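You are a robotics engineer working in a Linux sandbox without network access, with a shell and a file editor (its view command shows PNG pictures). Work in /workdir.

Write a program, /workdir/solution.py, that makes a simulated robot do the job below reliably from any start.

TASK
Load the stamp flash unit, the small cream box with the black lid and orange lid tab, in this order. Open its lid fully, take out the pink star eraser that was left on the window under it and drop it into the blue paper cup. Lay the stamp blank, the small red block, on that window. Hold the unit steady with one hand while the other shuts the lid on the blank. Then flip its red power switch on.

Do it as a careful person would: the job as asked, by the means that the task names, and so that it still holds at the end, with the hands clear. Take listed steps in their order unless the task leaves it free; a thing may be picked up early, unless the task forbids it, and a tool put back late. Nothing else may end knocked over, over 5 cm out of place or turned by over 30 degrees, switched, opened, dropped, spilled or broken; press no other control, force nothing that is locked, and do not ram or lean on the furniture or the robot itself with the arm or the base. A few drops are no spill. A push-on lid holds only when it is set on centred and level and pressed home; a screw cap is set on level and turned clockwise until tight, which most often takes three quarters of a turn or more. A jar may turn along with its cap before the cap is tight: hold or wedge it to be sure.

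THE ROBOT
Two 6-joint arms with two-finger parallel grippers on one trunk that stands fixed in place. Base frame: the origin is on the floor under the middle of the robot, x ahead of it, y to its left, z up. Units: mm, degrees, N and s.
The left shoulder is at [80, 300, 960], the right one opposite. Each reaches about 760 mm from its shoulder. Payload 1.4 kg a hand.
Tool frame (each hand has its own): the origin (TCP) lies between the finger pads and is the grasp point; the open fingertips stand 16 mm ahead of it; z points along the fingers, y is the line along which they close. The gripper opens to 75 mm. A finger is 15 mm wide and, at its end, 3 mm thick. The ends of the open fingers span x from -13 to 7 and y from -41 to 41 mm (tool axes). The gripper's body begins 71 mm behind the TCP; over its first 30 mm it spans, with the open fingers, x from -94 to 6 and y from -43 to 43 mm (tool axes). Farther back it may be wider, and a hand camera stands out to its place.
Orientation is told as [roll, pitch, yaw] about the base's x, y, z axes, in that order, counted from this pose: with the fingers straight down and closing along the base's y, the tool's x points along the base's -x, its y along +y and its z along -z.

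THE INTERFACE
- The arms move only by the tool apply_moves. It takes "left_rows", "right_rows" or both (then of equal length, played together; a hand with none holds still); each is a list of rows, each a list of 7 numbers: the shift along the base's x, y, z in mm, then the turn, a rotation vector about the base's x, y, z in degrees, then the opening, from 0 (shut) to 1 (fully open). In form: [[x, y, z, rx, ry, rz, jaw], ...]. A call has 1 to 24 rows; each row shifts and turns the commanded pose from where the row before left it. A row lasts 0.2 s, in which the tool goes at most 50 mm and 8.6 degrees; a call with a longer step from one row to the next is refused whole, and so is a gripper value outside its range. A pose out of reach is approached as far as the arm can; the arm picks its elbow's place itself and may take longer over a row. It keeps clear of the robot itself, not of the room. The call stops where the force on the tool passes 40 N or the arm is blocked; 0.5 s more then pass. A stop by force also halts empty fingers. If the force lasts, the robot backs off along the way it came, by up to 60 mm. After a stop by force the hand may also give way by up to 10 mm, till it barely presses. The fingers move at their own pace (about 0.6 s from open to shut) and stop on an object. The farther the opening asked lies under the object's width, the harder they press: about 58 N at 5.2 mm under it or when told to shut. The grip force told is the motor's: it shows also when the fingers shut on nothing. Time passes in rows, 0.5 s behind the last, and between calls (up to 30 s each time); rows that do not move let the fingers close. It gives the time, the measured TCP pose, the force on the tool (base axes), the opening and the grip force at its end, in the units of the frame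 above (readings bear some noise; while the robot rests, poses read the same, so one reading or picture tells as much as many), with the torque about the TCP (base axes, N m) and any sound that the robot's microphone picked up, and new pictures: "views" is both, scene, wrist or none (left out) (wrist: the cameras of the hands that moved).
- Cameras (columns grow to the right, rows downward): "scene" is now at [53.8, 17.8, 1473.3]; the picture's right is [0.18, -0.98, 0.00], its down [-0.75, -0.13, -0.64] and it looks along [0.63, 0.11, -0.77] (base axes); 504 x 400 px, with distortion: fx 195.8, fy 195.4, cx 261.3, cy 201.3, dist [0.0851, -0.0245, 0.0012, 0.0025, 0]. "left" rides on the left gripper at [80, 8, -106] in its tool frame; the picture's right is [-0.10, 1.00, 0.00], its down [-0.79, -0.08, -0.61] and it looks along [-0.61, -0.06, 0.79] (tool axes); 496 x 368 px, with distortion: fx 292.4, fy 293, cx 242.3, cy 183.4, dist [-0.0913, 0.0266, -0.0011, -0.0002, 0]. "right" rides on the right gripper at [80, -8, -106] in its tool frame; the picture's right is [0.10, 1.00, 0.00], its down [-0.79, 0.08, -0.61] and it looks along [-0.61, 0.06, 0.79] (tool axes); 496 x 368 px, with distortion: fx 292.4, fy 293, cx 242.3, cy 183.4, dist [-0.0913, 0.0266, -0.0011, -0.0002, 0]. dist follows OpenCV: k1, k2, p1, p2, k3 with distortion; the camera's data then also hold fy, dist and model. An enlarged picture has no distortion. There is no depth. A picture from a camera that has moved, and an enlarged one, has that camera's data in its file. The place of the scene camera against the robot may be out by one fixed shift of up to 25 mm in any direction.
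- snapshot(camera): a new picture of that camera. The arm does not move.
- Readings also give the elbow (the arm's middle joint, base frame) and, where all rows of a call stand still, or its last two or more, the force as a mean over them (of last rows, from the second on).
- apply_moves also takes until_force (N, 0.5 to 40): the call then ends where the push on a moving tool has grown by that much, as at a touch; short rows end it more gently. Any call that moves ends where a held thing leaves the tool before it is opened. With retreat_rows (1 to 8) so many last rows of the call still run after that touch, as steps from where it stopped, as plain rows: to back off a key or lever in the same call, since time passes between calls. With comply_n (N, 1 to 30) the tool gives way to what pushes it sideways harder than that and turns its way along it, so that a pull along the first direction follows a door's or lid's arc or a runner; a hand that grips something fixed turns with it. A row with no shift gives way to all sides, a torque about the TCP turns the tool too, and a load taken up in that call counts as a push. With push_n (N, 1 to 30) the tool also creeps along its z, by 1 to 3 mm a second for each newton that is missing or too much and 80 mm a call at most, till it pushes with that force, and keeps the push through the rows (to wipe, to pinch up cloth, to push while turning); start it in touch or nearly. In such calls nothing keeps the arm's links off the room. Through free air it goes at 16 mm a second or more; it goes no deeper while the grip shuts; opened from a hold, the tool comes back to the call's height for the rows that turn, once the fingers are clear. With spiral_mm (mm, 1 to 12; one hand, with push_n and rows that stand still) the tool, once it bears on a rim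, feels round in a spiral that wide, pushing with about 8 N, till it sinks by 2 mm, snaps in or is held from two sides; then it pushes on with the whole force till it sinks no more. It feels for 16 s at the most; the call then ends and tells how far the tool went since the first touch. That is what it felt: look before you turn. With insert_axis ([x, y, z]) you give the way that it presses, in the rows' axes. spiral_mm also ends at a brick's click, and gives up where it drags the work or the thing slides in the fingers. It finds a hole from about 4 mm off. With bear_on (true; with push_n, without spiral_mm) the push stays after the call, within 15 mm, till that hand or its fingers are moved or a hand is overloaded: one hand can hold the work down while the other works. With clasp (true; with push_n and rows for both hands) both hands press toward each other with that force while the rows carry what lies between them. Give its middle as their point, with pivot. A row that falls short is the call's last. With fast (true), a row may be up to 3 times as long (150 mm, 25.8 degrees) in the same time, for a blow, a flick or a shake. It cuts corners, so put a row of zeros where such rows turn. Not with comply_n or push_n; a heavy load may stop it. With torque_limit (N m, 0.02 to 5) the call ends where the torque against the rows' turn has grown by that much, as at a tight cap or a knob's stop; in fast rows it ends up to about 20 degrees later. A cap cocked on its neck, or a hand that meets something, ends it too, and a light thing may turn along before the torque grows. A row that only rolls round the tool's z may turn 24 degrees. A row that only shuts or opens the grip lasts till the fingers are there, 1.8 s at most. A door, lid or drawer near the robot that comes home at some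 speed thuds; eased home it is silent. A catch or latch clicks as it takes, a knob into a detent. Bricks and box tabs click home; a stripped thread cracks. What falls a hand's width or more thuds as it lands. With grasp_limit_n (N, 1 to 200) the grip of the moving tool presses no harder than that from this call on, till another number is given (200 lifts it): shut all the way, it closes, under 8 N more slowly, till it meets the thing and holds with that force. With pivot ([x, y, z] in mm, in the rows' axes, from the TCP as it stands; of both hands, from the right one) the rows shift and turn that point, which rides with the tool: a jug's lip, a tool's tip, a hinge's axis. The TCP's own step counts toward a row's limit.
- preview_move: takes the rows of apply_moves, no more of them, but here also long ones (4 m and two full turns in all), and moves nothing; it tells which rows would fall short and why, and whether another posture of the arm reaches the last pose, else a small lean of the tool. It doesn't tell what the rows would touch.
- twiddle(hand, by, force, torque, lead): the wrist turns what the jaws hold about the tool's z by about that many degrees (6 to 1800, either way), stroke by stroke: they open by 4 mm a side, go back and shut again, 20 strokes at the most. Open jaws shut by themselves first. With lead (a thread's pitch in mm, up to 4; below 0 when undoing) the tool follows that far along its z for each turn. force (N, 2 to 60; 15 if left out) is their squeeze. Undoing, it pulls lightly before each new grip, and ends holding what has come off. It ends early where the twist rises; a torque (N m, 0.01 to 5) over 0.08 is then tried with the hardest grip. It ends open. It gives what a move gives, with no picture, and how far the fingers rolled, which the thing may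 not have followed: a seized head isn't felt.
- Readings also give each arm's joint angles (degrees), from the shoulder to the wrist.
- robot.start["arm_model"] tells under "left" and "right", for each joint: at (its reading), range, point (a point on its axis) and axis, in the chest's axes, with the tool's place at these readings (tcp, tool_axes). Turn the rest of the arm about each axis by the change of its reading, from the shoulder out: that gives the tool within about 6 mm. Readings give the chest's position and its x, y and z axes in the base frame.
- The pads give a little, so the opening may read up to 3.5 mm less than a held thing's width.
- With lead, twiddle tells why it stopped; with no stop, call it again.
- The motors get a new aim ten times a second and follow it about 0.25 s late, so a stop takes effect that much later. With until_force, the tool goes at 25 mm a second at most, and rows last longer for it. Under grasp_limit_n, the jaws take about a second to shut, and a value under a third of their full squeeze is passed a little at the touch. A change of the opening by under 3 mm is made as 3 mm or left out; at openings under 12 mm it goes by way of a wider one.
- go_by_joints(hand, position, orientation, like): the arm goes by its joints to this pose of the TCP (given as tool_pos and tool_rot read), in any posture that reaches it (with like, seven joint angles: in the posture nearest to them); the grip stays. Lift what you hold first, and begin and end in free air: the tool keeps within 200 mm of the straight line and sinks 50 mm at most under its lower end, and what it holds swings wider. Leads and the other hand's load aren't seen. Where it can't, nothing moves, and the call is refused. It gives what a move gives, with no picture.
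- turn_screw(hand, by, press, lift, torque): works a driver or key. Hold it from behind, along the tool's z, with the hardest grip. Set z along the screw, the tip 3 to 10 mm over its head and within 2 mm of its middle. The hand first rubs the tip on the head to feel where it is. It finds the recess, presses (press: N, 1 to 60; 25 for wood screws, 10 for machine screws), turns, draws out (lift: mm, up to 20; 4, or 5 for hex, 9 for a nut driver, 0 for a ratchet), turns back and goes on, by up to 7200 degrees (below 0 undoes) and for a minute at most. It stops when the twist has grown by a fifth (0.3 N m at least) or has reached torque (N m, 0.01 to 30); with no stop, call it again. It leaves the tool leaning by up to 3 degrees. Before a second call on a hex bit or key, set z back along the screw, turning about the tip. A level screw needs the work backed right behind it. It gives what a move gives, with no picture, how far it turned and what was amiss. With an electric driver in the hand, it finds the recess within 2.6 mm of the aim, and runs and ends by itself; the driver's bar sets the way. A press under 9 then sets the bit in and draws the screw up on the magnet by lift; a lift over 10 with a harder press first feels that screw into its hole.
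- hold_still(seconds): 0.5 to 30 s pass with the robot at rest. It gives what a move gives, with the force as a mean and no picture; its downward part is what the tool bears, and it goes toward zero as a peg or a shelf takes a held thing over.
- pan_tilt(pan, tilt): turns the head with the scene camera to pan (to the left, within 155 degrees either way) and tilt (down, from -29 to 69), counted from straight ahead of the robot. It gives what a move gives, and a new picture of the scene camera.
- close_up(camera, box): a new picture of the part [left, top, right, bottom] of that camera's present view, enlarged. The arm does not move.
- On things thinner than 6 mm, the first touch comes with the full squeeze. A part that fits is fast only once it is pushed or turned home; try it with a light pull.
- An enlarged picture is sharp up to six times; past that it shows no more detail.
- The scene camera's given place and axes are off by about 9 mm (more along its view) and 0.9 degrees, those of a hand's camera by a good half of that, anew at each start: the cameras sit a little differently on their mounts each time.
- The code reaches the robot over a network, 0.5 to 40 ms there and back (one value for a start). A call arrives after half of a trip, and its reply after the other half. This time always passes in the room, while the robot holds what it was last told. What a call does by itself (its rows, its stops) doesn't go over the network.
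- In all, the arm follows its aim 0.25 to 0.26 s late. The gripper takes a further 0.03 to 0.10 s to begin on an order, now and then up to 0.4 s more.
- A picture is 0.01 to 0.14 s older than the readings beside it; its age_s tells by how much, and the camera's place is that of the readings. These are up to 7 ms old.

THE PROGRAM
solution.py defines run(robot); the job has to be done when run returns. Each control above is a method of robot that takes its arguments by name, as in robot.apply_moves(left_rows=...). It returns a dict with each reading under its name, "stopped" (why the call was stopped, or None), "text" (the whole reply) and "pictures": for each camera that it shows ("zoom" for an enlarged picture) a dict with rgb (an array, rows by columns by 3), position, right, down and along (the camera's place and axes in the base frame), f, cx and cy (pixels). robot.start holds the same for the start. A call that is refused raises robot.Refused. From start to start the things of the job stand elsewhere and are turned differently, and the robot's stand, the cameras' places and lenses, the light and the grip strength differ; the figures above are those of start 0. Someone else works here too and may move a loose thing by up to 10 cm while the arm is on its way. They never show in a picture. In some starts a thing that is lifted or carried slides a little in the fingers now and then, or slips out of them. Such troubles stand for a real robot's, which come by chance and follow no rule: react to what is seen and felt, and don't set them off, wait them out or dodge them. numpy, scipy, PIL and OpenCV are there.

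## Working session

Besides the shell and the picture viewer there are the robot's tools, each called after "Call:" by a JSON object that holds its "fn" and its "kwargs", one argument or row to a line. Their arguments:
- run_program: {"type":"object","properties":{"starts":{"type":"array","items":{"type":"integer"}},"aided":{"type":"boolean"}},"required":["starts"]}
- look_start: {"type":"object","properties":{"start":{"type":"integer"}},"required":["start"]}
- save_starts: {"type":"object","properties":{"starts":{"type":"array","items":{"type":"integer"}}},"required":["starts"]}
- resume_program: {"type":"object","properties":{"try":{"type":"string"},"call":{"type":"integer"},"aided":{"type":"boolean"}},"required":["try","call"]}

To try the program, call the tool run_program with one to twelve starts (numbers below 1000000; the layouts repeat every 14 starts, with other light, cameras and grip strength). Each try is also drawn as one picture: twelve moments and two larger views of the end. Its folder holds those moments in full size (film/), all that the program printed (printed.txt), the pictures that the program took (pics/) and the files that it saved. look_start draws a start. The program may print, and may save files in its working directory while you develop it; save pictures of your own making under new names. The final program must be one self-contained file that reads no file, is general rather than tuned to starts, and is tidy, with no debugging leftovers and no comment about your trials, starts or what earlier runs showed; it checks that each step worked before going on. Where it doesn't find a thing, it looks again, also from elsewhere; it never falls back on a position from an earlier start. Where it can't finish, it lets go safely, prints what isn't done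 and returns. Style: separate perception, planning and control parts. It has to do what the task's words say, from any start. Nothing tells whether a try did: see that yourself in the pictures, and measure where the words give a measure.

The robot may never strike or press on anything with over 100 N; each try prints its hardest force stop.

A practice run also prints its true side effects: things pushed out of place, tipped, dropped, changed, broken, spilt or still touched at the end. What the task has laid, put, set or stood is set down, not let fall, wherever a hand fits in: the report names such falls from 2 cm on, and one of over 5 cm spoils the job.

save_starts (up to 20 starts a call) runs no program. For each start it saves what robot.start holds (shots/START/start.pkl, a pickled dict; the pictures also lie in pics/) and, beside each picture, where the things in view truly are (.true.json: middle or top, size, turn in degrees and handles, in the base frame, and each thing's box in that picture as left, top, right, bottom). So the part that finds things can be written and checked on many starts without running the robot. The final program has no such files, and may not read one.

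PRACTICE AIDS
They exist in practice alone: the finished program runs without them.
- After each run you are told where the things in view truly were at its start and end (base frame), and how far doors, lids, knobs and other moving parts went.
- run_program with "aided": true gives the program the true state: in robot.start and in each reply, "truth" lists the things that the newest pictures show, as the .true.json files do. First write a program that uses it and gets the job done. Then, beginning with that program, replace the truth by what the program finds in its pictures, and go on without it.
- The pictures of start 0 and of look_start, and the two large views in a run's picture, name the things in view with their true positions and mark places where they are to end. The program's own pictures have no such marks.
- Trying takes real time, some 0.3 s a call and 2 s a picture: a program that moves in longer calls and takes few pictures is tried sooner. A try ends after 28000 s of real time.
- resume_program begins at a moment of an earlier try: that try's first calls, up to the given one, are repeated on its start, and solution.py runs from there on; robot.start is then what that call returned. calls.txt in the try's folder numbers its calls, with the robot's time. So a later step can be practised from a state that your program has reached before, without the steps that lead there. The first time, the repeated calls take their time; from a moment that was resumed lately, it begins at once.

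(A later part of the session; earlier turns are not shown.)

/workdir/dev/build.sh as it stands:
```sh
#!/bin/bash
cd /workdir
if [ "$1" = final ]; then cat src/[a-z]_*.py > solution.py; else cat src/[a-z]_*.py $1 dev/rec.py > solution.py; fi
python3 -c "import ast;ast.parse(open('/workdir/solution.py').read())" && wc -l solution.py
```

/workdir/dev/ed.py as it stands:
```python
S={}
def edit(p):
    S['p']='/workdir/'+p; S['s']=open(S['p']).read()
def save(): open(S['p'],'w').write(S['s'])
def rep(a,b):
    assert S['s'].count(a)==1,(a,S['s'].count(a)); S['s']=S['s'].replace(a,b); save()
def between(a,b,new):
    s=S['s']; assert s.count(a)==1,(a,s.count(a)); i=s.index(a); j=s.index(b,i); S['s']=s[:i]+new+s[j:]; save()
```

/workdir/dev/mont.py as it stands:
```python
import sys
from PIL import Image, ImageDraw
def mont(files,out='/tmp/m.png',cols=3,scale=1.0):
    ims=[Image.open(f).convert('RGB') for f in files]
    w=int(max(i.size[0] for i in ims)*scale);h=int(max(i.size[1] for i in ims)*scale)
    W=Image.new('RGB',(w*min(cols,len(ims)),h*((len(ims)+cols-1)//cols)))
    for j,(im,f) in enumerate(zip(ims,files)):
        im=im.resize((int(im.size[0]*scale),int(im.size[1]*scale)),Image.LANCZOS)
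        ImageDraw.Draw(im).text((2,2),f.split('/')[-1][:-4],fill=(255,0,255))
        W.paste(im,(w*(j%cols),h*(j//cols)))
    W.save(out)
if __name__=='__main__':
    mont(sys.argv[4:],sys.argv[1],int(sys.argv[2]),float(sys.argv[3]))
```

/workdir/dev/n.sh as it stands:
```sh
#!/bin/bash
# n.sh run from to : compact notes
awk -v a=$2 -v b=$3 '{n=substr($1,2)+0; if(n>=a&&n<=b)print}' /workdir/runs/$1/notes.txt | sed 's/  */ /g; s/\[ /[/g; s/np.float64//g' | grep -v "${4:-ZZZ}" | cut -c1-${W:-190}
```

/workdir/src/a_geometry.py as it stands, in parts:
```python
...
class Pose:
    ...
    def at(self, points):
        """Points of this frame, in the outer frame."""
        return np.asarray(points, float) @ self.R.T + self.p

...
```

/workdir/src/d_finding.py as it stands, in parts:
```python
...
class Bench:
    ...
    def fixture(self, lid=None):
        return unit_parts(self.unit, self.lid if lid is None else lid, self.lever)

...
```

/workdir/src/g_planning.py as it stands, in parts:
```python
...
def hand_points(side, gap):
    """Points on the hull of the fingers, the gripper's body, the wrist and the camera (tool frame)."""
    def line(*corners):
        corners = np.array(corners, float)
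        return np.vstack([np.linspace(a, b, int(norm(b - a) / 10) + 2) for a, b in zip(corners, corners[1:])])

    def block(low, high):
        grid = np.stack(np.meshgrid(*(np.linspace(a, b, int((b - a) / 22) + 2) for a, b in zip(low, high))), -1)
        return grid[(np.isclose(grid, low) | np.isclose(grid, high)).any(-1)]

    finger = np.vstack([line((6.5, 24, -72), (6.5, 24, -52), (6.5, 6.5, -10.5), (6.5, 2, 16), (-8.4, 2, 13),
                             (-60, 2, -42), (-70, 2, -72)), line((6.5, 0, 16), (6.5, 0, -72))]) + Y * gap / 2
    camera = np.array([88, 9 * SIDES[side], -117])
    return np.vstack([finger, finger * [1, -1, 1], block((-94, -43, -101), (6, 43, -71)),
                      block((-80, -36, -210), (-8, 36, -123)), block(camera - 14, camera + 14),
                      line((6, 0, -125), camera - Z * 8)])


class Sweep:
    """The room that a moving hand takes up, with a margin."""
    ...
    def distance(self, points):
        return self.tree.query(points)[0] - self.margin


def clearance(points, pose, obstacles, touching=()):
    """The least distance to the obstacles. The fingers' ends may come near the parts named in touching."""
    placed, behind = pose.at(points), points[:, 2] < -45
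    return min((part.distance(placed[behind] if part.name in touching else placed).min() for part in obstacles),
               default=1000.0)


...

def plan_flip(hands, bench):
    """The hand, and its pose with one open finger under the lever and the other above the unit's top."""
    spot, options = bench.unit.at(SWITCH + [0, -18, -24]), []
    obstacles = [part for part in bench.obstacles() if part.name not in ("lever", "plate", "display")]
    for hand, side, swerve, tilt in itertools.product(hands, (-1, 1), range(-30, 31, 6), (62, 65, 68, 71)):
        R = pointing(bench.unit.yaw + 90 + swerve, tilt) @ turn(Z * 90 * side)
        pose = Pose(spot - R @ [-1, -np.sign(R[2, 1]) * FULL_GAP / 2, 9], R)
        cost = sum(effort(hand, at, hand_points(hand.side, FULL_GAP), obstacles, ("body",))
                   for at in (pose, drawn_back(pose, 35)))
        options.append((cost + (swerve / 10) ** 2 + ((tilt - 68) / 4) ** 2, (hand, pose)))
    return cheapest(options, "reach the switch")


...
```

View /workdir/runs/012_start10/film.png

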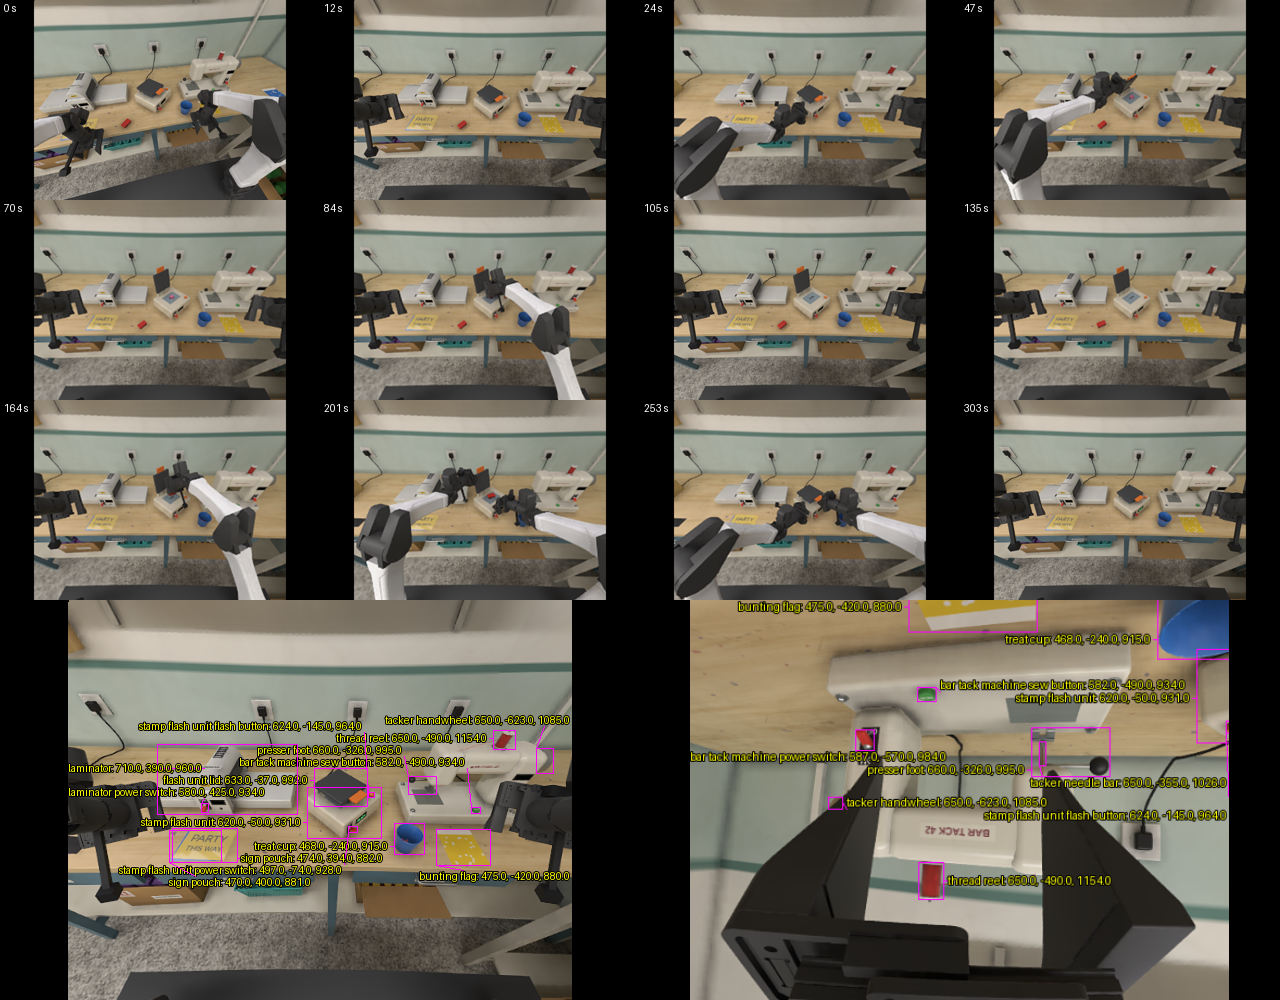

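```bash
cd /workdir/dev; W=150 ./n.sh 012_start12 133 161 "bear\|settle"; echo; W=150 ./n.sh 012_start9 126 146 "bear\|settle"; echo;  W=150 ./n.sh 012_start11 129 147 "bear\|settle"
```

```text
[134] push right F [0. 0. -8.] lag [0.8 2.9 -1.9] rot [0.7 -0.1 0.2] ft [-2.2 -1.9 6.2] ang -8.7 gap 0.00
[134] == swing_lid 0 t 214.10
[135] push left F [0. 0. 0.] lag [0.3 5. -3.4] rot [-0.1 -0.4 0.4] ft [5. 2.2 -0.7] ang 95.3 gap 30.90
[136] push left F [0. 0. 0.] lag [-0.2 6.5 -2.7] rot [-0.1 -0.2 0.9] ft [4.4 3.9 -1. ] ang 88.9 gap 30.90
[137] push left F [0. 0. 0.] lag [0.4 3.9 -1.9] rot [-0.1 -0.3 0.4] ft [6.1 3.6 0.2] ang 80.3 gap 30.90
[138] push left F [0. 0. 0.] lag [0.8 2. -2.8] rot [-0.3 -0.1 -0.1] ft [6.9 3.2 1.1] ang 72.0 gap 30.90
[139] push left F [0. 0. 0.] lag [1. 0. -5.1] rot [-0.4 0.2 -0.5] ft [5.9 2.2 1.2] ang 63.3 gap 30.90
[140] push left F [0. 0. 0.] lag [1.8 -1.5 -5.5] rot [-0.7 0.4 -0.6] ft [5.9 1.2 1.5] ang 55.2 gap 30.90
[141] push left F [0. 0. 0.] lag [2.1 -3. -7.9] rot [-0.7 0.9 -0.8] ft [7.7 1.9 0.5] ang 46.4 gap 30.90
[142] push left F [0. 0. 0.] lag [1.5 -2.1 -8.4] rot [-0.8 1.2 -0.7] ft [5.9 1.4 -0.6] ang 39.3 gap 30.90
[143] push left F [0. 0. 0.] lag [1.3 -2.6 -10.2] rot [-0.9 1.4 -0.8] ft [4.8 1.8 -0.4] ang 31.1 gap 30.90
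[144] push left F [0. 0. 0.] lag [-0.6 -2.7 -11.9] rot [-0.9 1.9 -0.7] ft [4.8 1.7 -1.2] ang 23.1 gap 30.90
[145] push left F [0. 0. 0.] lag [-0.1 0.7 -2.4] rot [-0.5 0.7 0. ] ft [5.2 1.8 0.1] ang 21.4 gap 30.90
[146] push left F [0. 0. 0.] lag [-0.4 1. 4.9] rot [-0.3 -0. -0. ] ft [2.8 0.6 1.2] ang 18.0 gap 30.90
[147] push left F [0. 0. 0.] lag [-1. 2.6 18.6] rot [-0.1 -1.7 0.5] ft [2.5 0.7 2.5] ang 18.2 gap 30.90
[148] push left F [0. 0. 0.] lag [-0.5 3.5 31.6] rot [0.2 -3.2 0.7] ft [-0.2 0.9 2.4] ang 18.1 gap 30.90
[149] ! {'heard': 'thud'}
[149] push left F [-0. -0.5 -1.5] lag [-2.5 -1.3 -4.8] rot [-0.8 1.2 -0.1] ft [0.2 -0.4 0.4] ang -2.5 gap 30.90
[150] push left F [0. 0.1 -2.7] lag [-2.7 -0.6 0.2] rot [-0.7 1.3 0.3] ft [0.4 -0.2 3.8] ang -3.0 gap 30.90
[151] push left F [0. 0.2 -4.6] lag [-3.3 -0.3 -1.4] rot [-0.6 0.8 0.1] ft [-1.5 -0.2 4.3] ang -3.8 gap 31.30
[152] push left F [0. 0.4 -6.6] lag [-2.9 0.6 -2.8] rot [-0.4 0.6 0.1] ft [-3. -0.5 6. ] ang -4.5 gap 31.30
[153] push left F [0. 0.7 -8.5] lag [-3.1 0.6 -3.7] rot [-0.3 0.2 0.2] ft [-0.3 -0.8 6.9] ang -5.0 gap 31.30
[154] ! {'stopped': 'stopped in row 6 (left hand): the arm was blocked (hand on something outside); the commanded pose is now the measured one', 'stop
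[155] push left F [0. 0.9 -10.5] lag [-2.1 0.5 3.3] rot [0.3 -1.5 0.1] ft [-1.3 0. 0.4] ang -1.2 gap 30.90
[156] push right F [0. 0. -8.] lag [2.5 3.8 -2.1] rot [0.8 -0.3 0.1] ft [0.1 1.4 8.2] ang -8.8 gap 0.00
[156] == unfork_lid 0 t 253.80
[158] gap left 37.00 37.10 0.10

[126] push right F [0. 0. -8.] lag [-0.1 2.6 -2. ] rot [1.7 -0.4 0.1] ft [-0.4 -1.1 5.2] ang -8.7 gap 0.00
[126] == swing_lid 0 t 196.80
[127] push left F [0. 0. 0.] lag [1.7 4. -7.7] rot [-0.5 0.3 0.1] ft [4.4 3.7 0. ] ang 96.1 gap 30.00
[128] push left F [0. 0. 0.] lag [0.1 6.1 -6.4] rot [-0.2 0. 0.8] ft [2.6 4.2 0. ] ang 89.8 gap 30.00
[129] push left F [0. 0. 0.] lag [0.7 6.2 -4.7] rot [-0.2 0. 0.4] ft [3. 3.3 0.6] ang 82.5 gap 30.00
[130] push left F [0. 0. 0.] lag [0. 6.5 -4.3] rot [-0.5 -0. 0.2] ft [3.7 3.1 0.8] ang 75.3 gap 30.00
[131] push left F [0. 0. 0.] lag [-0.4 6.4 -3.6] rot [-0.2 -0. 0.8] ft [3.4 2.4 0.8] ang 68.0 gap 30.00
[132] push left F [0. 0. 0.] lag [-1.3 7.3 -2.1] rot [-0.4 -0.2 1. ] ft [1.6 2.8 1.4] ang 61.5 gap 30.00
[133] push left F [0. 0. 0.] lag [-2.6 7. -1. ] rot [0. 0.1 1.1] ft [1.8 3.7 0.8] ang 54.3 gap 30.00
[134] push left F [0. 0. 0.] lag [-3.3 7.2 0.2] rot [0. -0.1 1.3] ft [-1.8 1.7 0.6] ang 47.5 gap 30.00
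[135] push left F [0. 0. 0.] lag [-3.8 8.4 2.6] rot [-0.1 -0.3 1.5] ft [-3.4 1. 1.2] ang 41.6 gap 30.00
[136] push left F [0. 0. 0.] lag [-4.2 7.3 3.4] rot [-0.2 -0.2 1.6] ft [-3.2 -0.1 0.8] ang 34.2 gap 30.00
[137] push left F [0. 0. 0.] lag [-2.4 1.3 -4.9] rot [-0.7 0.9 0.5] ft [0.1 0.1 0.5] ang 21.4 gap 30.00
[138] push left F [0. 0. 0.] lag [-2.6 1. -4.5] rot [-0.7 1. 0.4] ft [-0.7 0.3 1.5] ang 14.4 gap 30.00
[139] push left F [0. 0. 0.] lag [-3.2 1.8 -5.7] rot [-0.7 1.4 0.9] ft [-1.1 -0.1 0.4] ang 6.6 gap 30.00
[140] push left F [0. 0. 0.] lag [-0.2 0.6 1.5] rot [-0.2 0.2 0.5] ft [0.4 -0.8 0.6] ang 3.4 gap 30.00
[141] push left F [0. -0. -0.4] lag [0.4 -2.1 3.7] rot [-0.4 -0. 0.2] ft [0.4 -0.6 2.4] ang -1.1 gap 30.00
[142] push left F [-0. 0. -2.4] lag [0.8 -1.9 2.4] rot [0.1 -0.7 0.1] ft [-0.4 -1.1 4.5] ang -1.7 gap 30.00
[143] push left F [-0. 0.1 -4.3] lag [0.8 -1.7 1.5] rot [0.3 -0.8 0. ] ft [-0.3 -1. 5.2] ang -2.1 gap 30.30
[143] == unfork_lid 0 t 230.00
[145] gap left 37.00 37.00 0.10

[129] push left F [0. 0. 0.] lag [0.6 3.6 -4.9] rot [-0.4 -0.1 0.2] ft [5.9 3.4 -0.2] ang 95.4 gap 29.60
[130] push left F [0. 0. 0.] lag [-0.1 4.9 -4.2] rot [-0.2 -0.1 0.5] ft [5.5 4.1 0.1] ang 88.8 gap 29.60
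[131] push left F [0. 0. 0.] lag [-0.6 8.1 -3. ] rot [-0.2 -0.3 0.6] ft [4.4 3.3 0.9] ang 83.3 gap 29.60
[132] push left F [0. 0. 0.] lag [-1.9 9.5 -1.9] rot [-0. -0. 1.2] ft [2.7 3.8 -0.3] ang 77.0 gap 29.60
[133] push left F [0. 0. 0.] lag [-2.9 12.4 0.4] rot [-0.2 -0.1 1.6] ft [2.7 3.1 1.5] ang 71.6 gap 29.60
[134] push left F [0. 0. 0.] lag [-4.4 12.8 2.6] rot [-0.1 -0.2 1.9] ft [0.6 2.3 0.6] ang 65.0 gap 29.60
[135] push left F [0. 0. 0.] lag [-5.3 13.9 5.5] rot [-0.1 -0.4 2.1] ft [-0.1 2. 1.9] ang 59.1 gap 29.60
[136] push left F [0. 0. 0.] lag [-6. 14.8 8.4] rot [0.2 -0.5 2.4] ft [-2.3 1.8 0.9] ang 53.3 gap 29.60
[137] push left F [0. 0. 0.] lag [-7. 16. 12.4] rot [0.3 -0.9 2.8] ft [-5.1 -0.1 1.3] ang 48.0 gap 29.60
[138] push left F [0. 0. 0.] lag [-7.3 12.3 12.9] rot [0.2 -0.5 2.5] ft [-5.6 -0.3 1.5] ang 39.7 gap 29.60
[139] push left F [0. 0. 0.] lag [-7.8 10. 14.1] rot [0.2 -0.2 2.1] ft [-7.5 -1. 2.7] ang 32.4 gap 29.40
[140] push left F [0. 0. 0.] lag [-4.6 3.2 6.3] rot [-0.6 0.9 0.7] ft [-1.4 0.3 0.8] ang 19.9 gap 29.60
[141] push left F [0. 0. 0.] lag [-2.9 1.4 0.4] rot [-0.5 1.6 0.1] ft [-1.1 -0.1 1.8] ang 9.5 gap 29.60
[142] ! {'heard': 'thud'}
[142] push left F [0. 0. 0.] lag [-2. 0.4 2.1] rot [-0.5 1.3 0.2] ft [0.1 -0.1 0.7] ang 3.2 gap 29.60
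[143] push left F [-0. -0. -0.5] lag [-0.8 -2.6 7.8] rot [-0.6 0.4 -0.4] ft [-0.2 -1.2 2. ] ang 1.0 gap 29.60
[144] push left F [-0. -0. -2.5] lag [-1.4 -3. 2.5] rot [-0.1 0.6 -0.6] ft [-1.4 -1.2 3. ] ang -1.7 gap 29.80
[145] push left F [0. 0.1 -4.4] lag [-1.4 -2.9 1.2] rot [-0.2 0.4 -0.6] ft [-1.2 -0.6 4.8] ang -2.4 gap 29.80
[145] == unfork_lid 0 t 233.20
[147] gap left 37.00 36.60 0.10
```

```bash
cd /workdir/dev; W=150 ./n.sh 012_start12 126 155 "push\|settle" | head -40; cat lib.py; ls ../runs/012_start12/film; grep -n "" ../runs/012_start12/calls.txt | sed -n '144,152p' | cut -c1-200
```

```text
[126] fix right OK [-74. -150.4 174.5] d [1.3 -2.7 1.4] [-0.2 -0.1 0. ] x [0.1 0. 0. 0. ] share 0.95 bod126/141 but18/18 dis36/36 lev10/11 lid54/57 pl
[127] travel right err [2.8 -0. 4.6]
[128] fix right OK [-42.1 -86.2 134.2] d [-1.9 1.3 -0.7] [-0.1 0.3 0. ] x [0.1 0. 0. 0. ] share 0.92 bod56/67 lid66/72 pla13/13 tab0/0 win74/74
[129] gap right 0.00 0.00 40.00
[134] bear [-2.9 0.2 6.2] [0.8 2.9 -1.9]
[134] == swing_lid 0 t 214.10
[135] bear [-3. 0.2 7.1] [0.6 3. -2. ]
[136] bear [-2.4 -0.5 6.7] [0.6 3. -2.1]
[137] bear [-2.5 0. 7. ] [0.5 3.1 -2.1]
[138] bear [-3.8 -0.7 7. ] [0.4 3.1 -2. ]
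[139] bear [-1.9 -0.8 6.1] [0.4 3.1 -2. ]
[140] bear [-3.1 0.9 6.5] [0.3 3.2 -2.1]
[141] bear [-3. 0.3 7.3] [0.4 3.3 -2.1]
[142] bear [-2.2 -0.8 7. ] [0.4 3.3 -2.1]
[143] bear [-3.5 -1. 6.3] [0.3 3.3 -2. ]
[144] bear [-3.1 0.2 6.7] [0.4 3.4 -2. ]
[145] bear [-2.6 -0.7 6. ] [0.4 3.4 -2. ]
[146] bear [-3.1 -0.3 6.6] [0.3 3.3 -2. ]
[147] bear [-2.9 -1.4 7.4] [0.3 3.3 -2. ]
[148] bear [-2.8 -0.4 6.8] [-0.1 3.1 -2.3]
[149] ! {'heard': 'thud'}
[149] bear [-2.2 -0.6 7.4] [-1.1 2.7 -2. ]
[150] bear [-3.3 -0.3 7. ] [-1. 2.8 -2. ]
[151] bear [-1.6 -0.3 7.3] [-1. 2.8 -2.1]
[152] bear [-1.9 -1. 7.9] [-0.9 2.9 -2.1]
[153] bear [-2.7 -0.3 6.7] [-0.7 3.1 -2.1]
[154] ! {'stopped': 'stopped in row 6 (left hand): the arm was blocked (hand on something outside); the commanded pose is now the measured one', 'stop
import glob,pickle,sys,os
for f in sorted(glob.glob('/workdir/src/[a-z]_*.py')): exec(compile(open(f).read(),f,'exec'))
np.set_printoptions(suppress=True, precision=1, linewidth=220)
from PIL import Image
def load(run): return pickle.load(open(glob.glob(f'/workdir/runs/{run}*')[0]+'/log.pkl','rb'))
def rpose(r,h): return Pose(r[h+'_tool_pos'],Rotation.from_euler('xyz',r[h+'_tool_rot'],degrees=True).as_matrix()@FINGERS_DOWN)
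def draw(view,parts,scale=1):
    im=cv2.resize(view.rgb,None,fx=scale,fy=scale,interpolation=cv2.INTER_CUBIC); o=Outline(view,parts,3)
    for p,s in zip(o.pixels,view.shows(o.pixels)): cv2.circle(im,tuple(np.round((p+.5)*scale-.5).astype(int)),1 if scale>1 else 0,(0,255,0) if s else (255,0,255),-1)
    return im
def sheet(ims,cols,out='/tmp/a.png',w=None):
    h0,w0=ims[0].shape[:2]
    if w: h0,w0=int(h0*w/w0),w
    ims=[cv2.resize(i,(w0,h0),interpolation=cv2.INTER_AREA) for i in ims]
    while len(ims)%cols: ims.append(ims[0]*0)
    Image.fromarray(np.vstack([np.hstack(ims[k:k+cols]) for k in range(0,len(ims),cols)])).save(out)
00_0s.png
01_12s.png
02_24s.png
03_47s.png
04_68s.png
05_82s.png
06_113s.png
07_141s.png
08_176s.png
09_219s.png
10_272s.png
11_322s.png
144:144 231.8 s apply_moves
145:145 233.6 s apply_moves
146:146 235.3 s apply_moves
147:147 237.1 s apply_moves
148:148 238.8 s apply_moves
149:149 240.6 s apply_moves
150:150 242.4 s apply_moves
151:151 244.1 s apply_moves
152:152 245.9 s apply_moves
```

```bash
cd /workdir/dev; cat > e_look.py <<'EOF'

def run(robot):
    r = robot.snapshot(camera="scene")
    robot.close_up(camera="scene", box=[215, 120, 385, 255])
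    robot.snapshot(camera="left"); robot.snapshot(camera="right")
    print([t for t in r["truth"] if "lid" in t["name"]])
EOF
./build.sh dev/e_look.py
```

```text
1658 solution.py
```

Call:
{"fn": "resume_program", "kwargs": {
  "try": "012_start12",
  "call": 148,
  "aided": true
}}

```text
start 12: the program ran to its end; ended at 239 s after 4 calls; force stops 0; side effects: flash is still touched; flash lid is still touched; picture: runs/013_start12/film.png
truly, at the start (base frame, mm): flash unit lid middle [683.0, -87.0, 991.0], turned to -0.0 degrees (shut 0.0, open 100.0); treat cup middle [475.0, -279.0, 915.0], turned -2.0 degrees; stamp blank middle [573.0, 177.0, 891.0], turned -47.0 degrees; stamp flash unit middle [670.0, -100.0, 931.0], turned -45.0 degrees; stamp flash unit power switch middle [547.0, -124.0, 916.0], turned to -0.0 degrees (shut 0.0, open 48.0); sign pouch middle [520.0, 350.0, 881.0], turned -91.0 degrees; sign pouch middle [524.0, 344.0, 882.0], turned -93.0 degrees; mini notebook drawer middle [631.0, 268.0, 759.0], slid to 0.0 (shut 0.0, open 315.0); bunting flag middle [525.0, -470.0, 880.0], its own corners [[460.0, -415.0, 880.0], [460.0, -525.0, 880.0], [590.0, -525.0, 880.0], [590.0, -415.0, 880.0]], 100% lying open; heat bench ribbon spool drawer middle [631.0, -398.0, 759.0], slid to 0.0 (shut 0.0, open 315.0); laminator middle [760.0, 340.0, 960.0], turned -90.0 degrees; stamp flash unit flash button middle [674.0, -195.0, 964.0], slid to -0.0 (shut 0.0, open 3.0); bar tack machine sew button middle [632.0, -540.0, 934.0], slid to -0.0 (shut 0.0, open 3.0); presser foot middle [710.0, -376.0, 995.0], slid to 30.0 (shut 0.0, open 30.0)
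truly, at the end (base frame, mm): flash unit lid middle [687.0, -83.0, 1015.0], turned to 20.6 degrees (shut 0.0, open 100.0); star eraser middle [473.0, -280.0, 891.0], turned -104.0 degrees; treat cup middle [475.0, -279.0, 915.0], turned -3.0 degrees; stamp blank middle [678.0, -101.0, 971.0], turned -32.0 degrees; flash window top [672.0, -98.0, 960.0], turned -45.0 degrees; stamp flash unit middle [670.0, -100.0, 931.0], turned -45.0 degrees; stamp flash unit power switch middle [547.0, -124.0, 916.0], turned to -0.0 degrees (shut 0.0, open 48.0); stamp flash unit flash button middle [674.0, -195.0, 964.0], slid to -0.0 (shut 0.0, open 3.0); stamp flash unit cord middle [936.0, -93.0, 927.0]; heat bench ribbon spool drawer middle [631.0, -398.0, 759.0], slid to 0.0 (shut 0.0, open 315.0); bunting flag middle [525.0, -470.0, 880.0], its own corners [[460.0, -415.0, 880.0], [460.0, -525.0, 880.0], [590.0, -525.0, 880.0], [590.0, -415.0, 880.0]], 100% lying open; bar tack machine sew button middle [632.0, -540.0, 934.0], slid to -0.0 (shut 0.0, open 3.0); mini notebook drawer middle [631.0, 268.0, 759.0], slid to 0.0 (shut 0.0, open 315.0); sign pouch middle [524.0, 344.0, 882.0], turned -93.0 degrees; laminator middle [760.0, 340.0, 960.0], turned -90.0 degrees
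truly, parts that move: flash unit lid turns from 0 (shut) to 100 (open) degrees: -0 at the start, -0 to 100 on the way, 20.6 at the end; stamp flash unit power switch turns from 0 (shut) to 48 (open) degrees: -0 at the start, -0 to -0 on the way, -0 at the end; mini notebook drawer slides from 0 (shut) to 315 (open) mm: 0 at the start, 0 to 0 on the way, 0 at the end; heat bench ribbon spool drawer slides from 0 (shut) to 315 (open) mm: 0 at the start, 0 to 0 on the way, 0 at the end; stamp flash unit flash button slides from 0 (shut) to 3 (open) mm: -0 at the start, -0 to -0 on the way, -0 at the end; bar tack machine sew button slides from 0 (shut) to 3 (open) mm: -0 at the start, -0 to -0 on the way, -0 at the end; presser foot slides from 0 (shut) to 30 (open) mm: 30 at the start, 30 to 30 on the way, 30 at the end; bar tack machine power switch turns from 0 (shut) to 48 (open) degrees: -0 at the start, -0 to -0 on the way, -0 at the end
[{'name': 'flash unit lid', 'centre': [687.0, -83.0, 1015.0], 'handles': [[634.0, -136.0, 1045.0]], 'moves': 'turns', 'axis': [-0.71, 0.71, 0.0], 'pivot': [730.0, -40.0, 990.0], 'now': 20.6, 'shut_open': [0.0, 100.0]}]
```

```bash
cd /workdir/runs/013_start12; ls pics; python3 ../../dev/mont.py /tmp/a.png 2 1.3 $(ls pics/*zoom*.png | tail -1) $(ls pics/*left*.png | tail -1) $(ls pics/*right*.png | tail -1)
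```

```text
181_scene.json
181_scene.png
182_zoom.json
182_zoom.png
183_left.json
183_left.png
184_right.json
184_right.png
```

View /tmp/a.png

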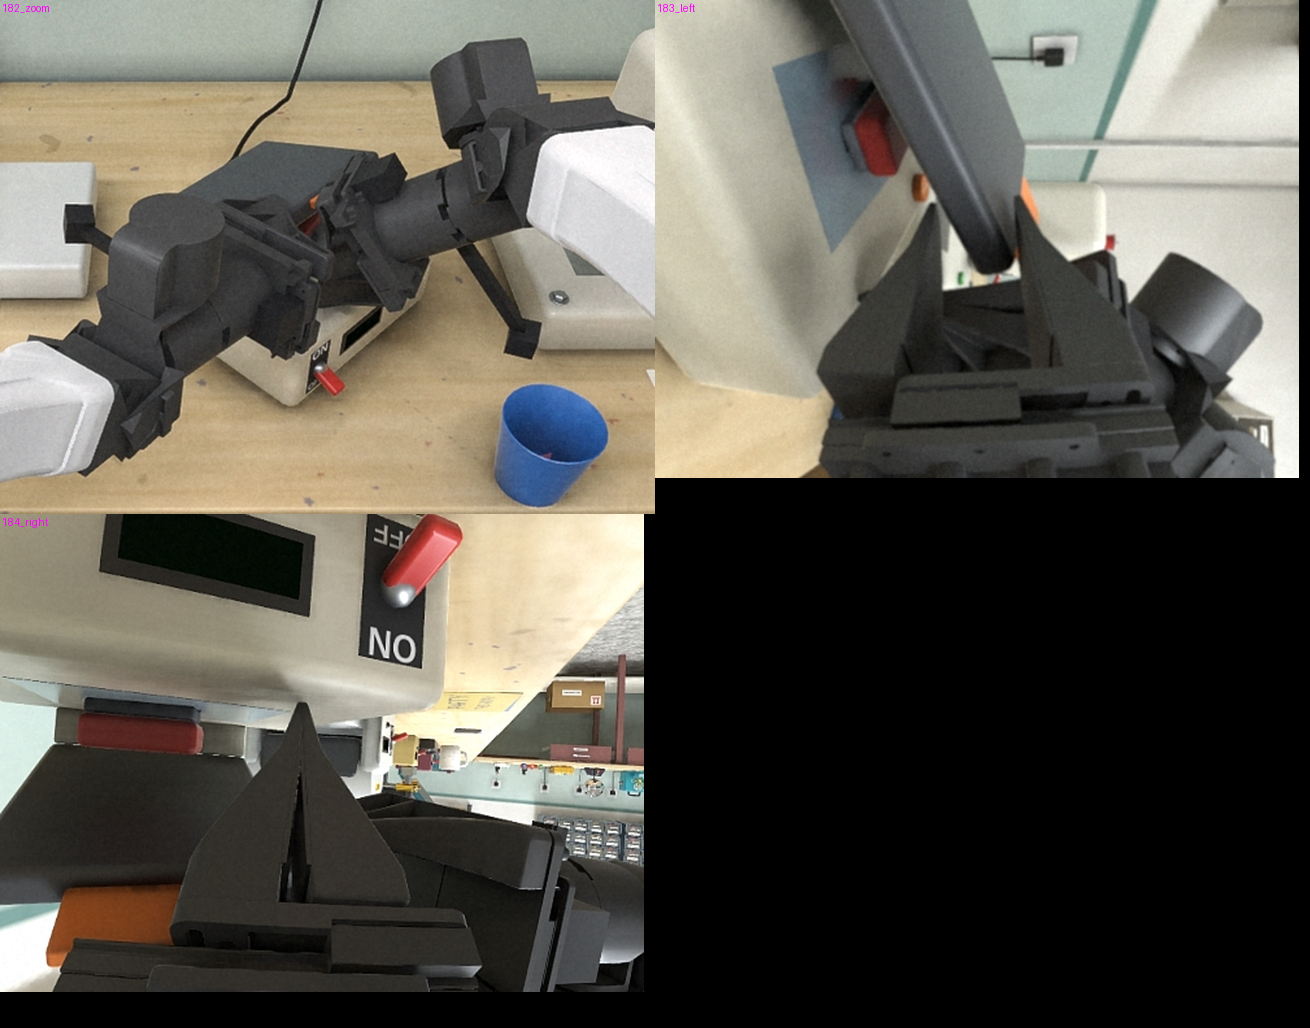

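```bash
cd /workdir/dev; cat t2.py | head -40; for r in ../runs/01[12]_start*; do echo -n "$(basename $r): "; grep "bear " $r/notes.txt | sed 's/.*\] *\[/[/; s/  */ /g' | awk '{gsub(/[\[\]]/,""); printf "%s,%s ", $1,$2}' ; grep -c thud $r/notes.txt; done | cut -c1-260
```

```text
from lib import *
import time
LAY={0:(670,100,503,-138,491,156,-154),1:(670,-100,570,-331,581,103,90),2:(620,-50,476,-292,477,172,-12),3:(720,50,603,-145,631,254,91),4:(720,50,567,-211,595,232,-72),5:(620,-100,473,-353,479,183,119),6:(670,-100,510,-348,534,76,-30),7:(670,-50,564,-260,598,137,-36),8:(720,50,587,-159,540,217,-143),9:(620,50,502,-200,435,272,107),10:(620,-50,468,-240,444,141,136),11:(670,-50,542,-242,579,131,-49),12:(670,-100,475,-279,573,177,-47),13:(620,50,510,-179,492,313,101)}
class R0: pass
def setup(s):
    r=R0(); r.start=pickle.load(open(f'/workdir/shots/{s}/start.pkl','rb')); job=Job(r); b=job.bench; l=LAY[s]
    b.unit=Pose((l[0],l[1],880),turn(Z*-45)); b.cup.place=Pose((l[2],l[3],880)); b.blank.place=Pose((l[4],l[5],880),turn(Z*l[6])); b.eraser.place=Pose((l[0]+1.6,l[1]+2.2,960),turn(Z*36))
    return job,b
def d(h,p,b,gap=60,but=None,t=SUPPORTS): return f'{h.side[0]} t{tilt_of(p):.0f} sw{wrap(heading(p.R[:,2])-h.arm.azimuth(p.p)):.0f} j3={h.joints_for(p)[2]:.0f} c{clearance(hand_points(h.side,gap),p,b.obstacles(but),t):.0f}'
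def tr(f):
    try: return f()
    except Trouble as e: return str(e)
def one(s):
    job,b=setup(s); H=job.hands; t0=time.time(); out=[]
    h,edge=plan_fork(H,b); out.append(f'fork {h.side[0]}{edge} j3 {[round(h.joints_for(fork_pose(h,b.unit,edge,a,17))[2]) for a in (0,104)]}'); b.lid=100
    def g(th,tg):
        G=plan_grasp(H,b,th,tg); return f'{th.name} {d(G.hand,G.pose,b,open_gap(G.width),th)} w{G.width:.0f} rel{G.release_tilt}'
    out.append(tr(lambda:g(b.eraser,b.cup.place.at(Z*90)))); b.eraser.place=None; out.append(tr(lambda:g(b.blank,b.unit.at(WINDOW))))
    b.blank.place=Pose(b.unit.at(WINDOW))
    def hold():
        p=plan_hold(H[1],b,h,edge); sw=np.vstack([fork_pose(h,b.unit,edge,a,dd).at(hand_points('left',34)) for a in range(-4,70,6) for dd in (-45,17)])
        return f'hold u{b.unit.local(p.at(FINGERTIP))[0]:.0f} {d(H[1],p,b,0)} hh{Sweep(sw,0).distance(p.at(hand_points("right",0))).min():.0f}'
    out.append(tr(hold)); b.lid=0
    def pinch():
        hh,p=plan_pinch(H,b); return f'pinch t{tilt_of(p):.0f} off{wrap(heading(p.R[:,2])-45):.0f} {hh.side[0]}'
    out.append(tr(pinch)); out.append(tr(lambda:'peek t%.0f'%tilt_of(plan_peek(H[1],b,b.cup.place.at(Z*30),70))))
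    return f'{s} '+' | '.join(out)+f' {time.time()-t0:.0f}s'
if __name__=='__main__':
    from multiprocessing import Pool
    print(*Pool(os.cpu_count()).map(one,range(14)),sep='\n')
011_start2: 1.1,1. 1.2,1. 1.1,1.1 1.2,1. 1.2,1.1 1.2,1.1 1.2,1.1 1.2,1.1 1.2,1.1 1.3,1.2 1.3,1.2 1.2,1.2 1.4,1.4 1.2,1.2 1.2,1.2 1.2,1.2 1.2,1.2 1.3,1.3 2
011_start4: 0.5,4.8 0.4,4.9 0.4,5. 0.4,5. 0.4,5.1 0.4,5.1 0.5,5.2 0.5,5.2 0.5,5.3 0.5,5.3 0.5,5.3 0.5,5.5 0.5,5.5 0.4,5.6 0.4,5.8 0.4,5.8 0.4,5.8 0.4,5.9 0
011_start5: 1.4,1.3 1.4,1.4 1.4,1.4 1.4,1.5 1.5,1.6 1.6,1.7 1.5,1.8 1.6,1.8 1.6,1.8 1.6,1.8 1.4,1.8 1.4,1.8 1.4,1.8 1.5,1.9 1.5,2. 1.5,2. 1.5,2. 1.5,2. 0
011_start6: -0.6,-0.3 -0.6,-0.3 -0.5,-0.2 -0.5,-0.2 -0.5,-0.2 -0.5,-0.2 -0.5,-0.2 -0.4,-0.1 -0.4,-0.1 -0.4,-0.1 -0.4,-0.1 -0.4,0. -0.4,0. -0.3,0.1 -0.3,0.1 -0.3,0.1 -0.4,0.1 -0.4,0.1 1
011_start7: 0.9,1.3 1.,1.3 0.3,1.7 0.3,1.7 0.3,1.7 0.4,1.8 0.4,1.8 0.4,1.9 0.4,1.9 0.4,1.9 0.5,2. 0.5,2. 0.5,2. 0.5,2.2 0.5,2.2 0.8,2.2 0.8,2.2 0.8,2.2 1
012_start10: 0.4,-0.2 0.4,-0.2 0.4,-0.2 0.4,-0.2 0.4,-0.2 0.4,-0.2 0.4,-0.2 0.4,-0.2 0.4,-0.2 0.4,-0.2 0.4,-0.2 0.4,-0.2 0.5,-0.1 0.5,-0.1 0.5,-0.1 0.5,-0.1 0.5,-0.1 0.5,-0.1 1
012_start11: 2.5,0.7 2.6,0.8 2.6,0.8 2.7,0.8 2.7,0.8 2.6,0.9 2.8,0.9 2.8,0.9 2.8,0.9 2.8,0.9 2.8,0.9 2.8,1. 2.5,1.4 2.6,1.4 2.6,1.4 2.8,1.7 2.8,1.7 2.8,1.7 1
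012_start12: 0.8,2.9 0.6,3. 0.6,3. 0.5,3.1 0.4,3.1 0.4,3.1 0.3,3.2 0.4,3.3 0.4,3.3 0.3,3.3 0.4,3.4 0.4,3.4 0.3,3.3 0.3,3.3 -0.1,3.1 -1.1,2.7 -1.,2.8 -1.,2.8 -0.9,2.9 -0.7,3.1 2.5,3.8 1
012_start13: 2.,4.2 2.,4.2 2.,4.2 2.,4.2 2.,4.2 2.1,4.3 2.1,4.3 2.1,4.3 2.2,4.4 2.2,4.4 2.2,4.4 2.2,4.6 2.2,4.6 2.3,4.5 2.4,4.6 2.4,4.6 2.4,4.6 2.4,4.6 0
012_start20: -0.4,-0.4 -0.4,-0.4 -0.4,-0.3 -0.5,-0.3 -0.3,-0.3 -0.3,-0.3 -0.6,-0.1 -0.7,-0.1 -0.7,-0.1 -0.7,-0.1 -0.7,-0.1 -0.7,-0.1 -0.5,0.1 -0.5,0.1 -0.6,0.2 -0.6,0.2 -0.5,0.2 -0.5,0.2 -0.5,0.2 0
012_start8: 0.3,5.6 0.4,5.7 0.4,5.7 0.4,5.8 0.4,5.9 0.5,5.9 0.5,5.9 0.5,6.1 0.5,6.1 0.5,6.1 0.5,6.1 0.5,6.2 0.5,6.2 0.7,6.3 0.6,6.4 0.7,6.4 0.7,6.4 0.7,6.4 0
012_start9: -0.1,2.6 0.1,2.5 0.1,2.5 0.1,2.5 0.1,2.5 0.,2.6 0.,2.5 -0.1,2.5 -0.1,2.5 -0.1,2.5 -0.1,2.5 0.,2.6 0.,2.6 -0.1,2.7 -0.1,2.7 -0.1,2.7 -0.1,2.7 -0.1,2.7 0
```

```bash
cd /workdir/dev; cat > /tmp/e.py <<'EOF'
from ed import *
edit('src/g_planning.py')
between('    finger = np.vstack([line((6.5, 24, -72)','    camera = ','''    finger = np.vstack([line((6.5, 24, -72), (6.5, 24, -52), (6.5, 6.5, -10.5), (6.5, 2, 16), (-8.4, 2, 13),
                             (-60, 0, -42), (-70, 0, -72)), line((6.5, 0, 16), (6.5, 0, -72)),
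                        line((-8.4, 2, 13), (-60, 17, -45), (-70, 19, -72)),
                        line((6.5, 24, -52), (-60, 17, -45))]) + Y * gap / 2
''')
edit('dev/t2.py')
rep("hh{Sweep(sw,0).distance(p.at(hand_points(\"right\",0))).min():.0f}'","hh{Sweep(sw,0).distance(p.at(hand_points(\"right\",0))).min():.0f} lid{clearance(hand_points(\"right\",0),p,[q for a in range(0,50,3) for q in b.fixture(a)[1:3]]):.0f}'")
rep("plan_pinch","plan_flip")
EOF
PYTHONPATH=. python3 /tmp/e.py; python3 t2.py
```

```text
0 fork l-1 j3 [114, 73] | eraser l t55 sw-0 j3=53 c24 w34 rel55 | blank l t45 sw45 j3=102 c22 w31 rel55 | hold u-48 r t70 sw15 j3=79 c20 hh30 lid15 | pinch t68 off0 r | peek t50 3s
1 fork l-1 j3 [88, 60] | eraser r t55 sw-0 j3=52 c30 w34 rel55 | blank l t45 sw21 j3=82 c22 w52 rel75 | hold u-48 r t70 sw26 j3=105 c19 hh28 lid16 | pinch t68 off0 r | peek t50 3s
2 fork l-1 j3 [111, 86] | eraser r t50 sw-6 j3=55 c37 w34 rel50 | blank l t45 sw5 j3=120 c22 w31 rel60 | hold u-48 r t70 sw26 j3=112 c20 hh30 lid15 | pinch t68 off0 r | peek t50 3s
3 fork l-1 j3 [96, 47] | eraser l t70 sw3 j3=48 c9 w34 rel70 | blank l t45 sw6 j3=79 c22 w52 rel70 | hold u-48 r t70 sw15 j3=73 c19 hh29 lid16 | pinch t68 off0 r | peek t50 3s
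4 fork l-1 j3 [96, 47] | eraser l t70 sw3 j3=48 c9 w34 rel75 | blank l t45 sw25 j3=86 c22 w52 rel70 | hold u-48 r t70 sw15 j3=73 c19 hh29 lid16 | pinch t68 off0 r | peek t50 3s
5 fork l-1 j3 [101, 80] | eraser r t45 sw-2 j3=53 c45 w34 rel45 | blank l t45 sw-46 j3=107 c22 w31 rel65 | hold u-48 r t65 sw26 j3=112 c20 hh28 lid14 | pinch t68 off0 r | peek t50 3s
6 fork l-1 j3 [88, 60] | eraser r t55 sw-0 j3=52 c30 w34 rel55 | blank r t45 sw22 j3=60 c22 w52 rel55 | hold u-48 r t70 sw26 j3=105 c19 hh28 lid16 | pinch t68 off0 r | peek t50 3s
7 fork l-1 j3 [98, 67] | eraser r t60 sw-4 j3=54 c23 w34 rel60 | blank l t45 sw-19 j3=80 c22 w31 rel70 | hold u-48 r t70 sw26 j3=100 c19 hh30 lid15 | pinch t68 off0 r | peek t50 3s
8 fork l-1 j3 [96, 47] | eraser l t70 sw3 j3=48 c9 w34 rel70 | blank l t45 sw47 j3=91 c22 w31 rel70 | hold u-48 r t70 sw15 j3=73 c19 hh29 lid16 | pinch t68 off0 r | peek t50 3s
9 fork l-1 j3 [123, 91] | eraser l t55 sw6 j3=68 c24 w34 rel60 | blank l t45 sw21 j3=131 c22 w52 rel50 | hold u-48 r t70 sw15 j3=102 c19 hh30 lid15 | pinch t68 off0 r | peek t50 3s
10 fork l-1 j3 [110, 86] | eraser r t50 sw-6 j3=55 c37 w34 rel50 | blank r t45 sw-3 j3=74 c22 w52 rel50 | hold u-48 r t75 sw15 j3=121 c18 hh26 lid18 | pinch t68 off0 r | peek t50 3s
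11 fork l-1 j3 [98, 67] | eraser r t60 sw-4 j3=54 c23 w34 rel60 | blank l t45 sw-31 j3=81 c22 w31 rel70 | hold u-48 r t70 sw26 j3=100 c19 hh30 lid15 | pinch t68 off0 r | peek t50 3s
12 fork l-1 j3 [88, 60] | eraser r t55 sw-0 j3=52 c30 w34 rel55 | blank l t45 sw-34 j3=86 c22 w31 rel75 | hold u-48 r t70 sw15 j3=109 c16 hh20 lid17 | pinch t68 off0 r | peek t50 3s
13 fork l-1 j3 [123, 91] | eraser l t55 sw6 j3=67 c24 w34 rel60 | blank l t45 sw9 j3=121 c22 w52 rel50 | hold u-48 r t70 sw15 j3=102 c19 hh30 lid15 | pinch t68 off0 r | peek t50 3s
```

```bash
cd /workdir/dev; cat > lid.sh <<'EOF'
#!/bin/bash
for r in /workdir/runs/$1_start*; do echo -n "$(basename $r): "; awk '/== swing_lid/{printf "\n   "} /push left/{split($0,a,"ang "); split(a[2],b," "); printf "%s ", b[1]} /thud/{printf "THUD "} /blocked/{printf "BLOCK "}' $r/notes.txt; echo; done
EOF
chmod +x lid.sh; ./lid.sh "01[12]"
```

```text
011_start2: 
   0.8 1.5 6.7 12.3 19.1 26.7 35.1 44.8 53.9 63.5 72.3 79.3 87.3 95.0 102.1 103.6 THUD 
   95.9 90.5 83.8 76.6 69.8 64.3 57.8 53.3 46.7 37.7 29.6 14.4 8.1 THUD 3.2 -1.4 -2.4 -2.6 
011_start4: 
   0.8 0.7 5.5 12.2 18.5 29.8 42.7 49.2 56.3 65.6 70.7 79.2 86.8 94.7 101.6 102.9 
   96.2 89.1 81.3 72.1 63.7 54.6 45.6 37.3 29.2 21.4 15.2 10.8 7.5 2.3 -2.6 -3.1 -3.5 
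011_start5: 
   0.3 0.7 4.4 11.0 19.7 27.1 35.5 43.9 52.8 63.9 72.4 79.9 87.5 95.9 103.7 104.5 
   96.0 89.2 81.0 72.8 64.9 56.3 49.4 41.2 34.5 27.9 23.6 16.9 8.2 2.7 -0.2 -2.4 -2.9 
011_start6: 
   0.3 0.4 4.5 9.9 18.9 27.0 36.6 47.3 56.8 64.5 72.6 79.4 87.3 95.1 102.6 104.9 
   96.2 88.6 80.8 72.6 64.7 55.9 48.2 39.3 31.3 23.9 16.3 13.3 8.7 THUD 2.8 0.4 -2.6 -3.4 
011_start7: 
   0.3 0.5 4.7 9.6 19.4 26.8 36.3 47.6 57.1 64.7 72.4 79.7 87.4 94.7 102.4 104.8 
   95.8 90.1 81.8 73.2 64.3 54.5 45.9 36.8 28.9 21.8 16.6 13.2 5.9 THUD 2.8 -2.1 -2.9 -3.4 
012_start10: 
   1.1 0.7 5.1 10.9 19.7 27.4 35.9 44.7 53.7 64.2 71.6 79.6 87.0 94.7 102.4 103.2 
   96.7 90.1 81.5 73.2 64.6 56.8 47.5 40.2 33.0 29.4 24.0 16.4 8.8 THUD 2.3 -0.5 -2.2 -2.7 
012_start11: 
   -0.2 0.8 5.4 10.5 18.4 26.8 36.2 47.4 56.5 63.8 71.4 79.0 86.7 94.4 102.4 103.2 
   95.4 88.8 83.3 77.0 71.6 65.0 59.1 53.3 48.0 39.7 32.4 19.9 9.5 THUD 3.2 1.0 -1.7 -2.4 
012_start12: 
   -0.4 1.2 18.0 17.8 21.3 29.5 39.6 49.8 57.5 64.0 72.3 79.5 87.2 95.3 102.8 105.2 
   95.3 88.9 80.3 72.0 63.3 55.2 46.4 39.3 31.1 23.1 21.4 18.0 18.2 18.1 THUD -2.5 -3.0 -3.8 -4.5 -5.0 BLOCK -1.2 
012_start13: 
   1.6 1.5 3.5 10.8 14.6 21.8 28.1 36.8 55.6 64.0 71.7 78.8 86.6 94.2 102.2 102.8 
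   95.1 89.0 81.7 74.9 68.9 62.1 55.0 49.2 43.8 34.6 21.6 14.4 7.2 3.3 -1.1 -1.5 -2.1 
012_start20: 
   -0.5 1.0 7.3 10.2 12.6 14.4 39.5 52.5 59.5 66.7 74.3 81.0 88.9 96.0 102.8 103.6 
   96.0 90.0 84.3 77.6 70.5 64.0 57.2 52.2 46.5 40.2 30.2 16.8 10.3 3.5 1.9 -2.5 -3.1 -3.7 
012_start8: 
   -0.2 0.7 4.9 10.4 18.8 28.3 40.4 50.0 56.7 64.5 71.2 79.6 87.2 94.5 101.7 102.3 
   95.4 88.3 80.5 70.7 62.7 52.6 44.1 35.7 28.7 20.2 14.0 10.5 6.9 3.0 -1.9 -2.5 -3.0 
012_start9: 
   1.3 1.4 4.3 8.7 14.5 20.5 29.7 38.3 56.0 65.4 71.8 79.2 87.1 94.9 102.1 103.7 
   96.1 89.8 82.5 75.3 68.0 61.5 54.3 47.5 41.6 34.2 21.4 14.4 6.6 3.4 -1.1 -1.7 -2.1 
```

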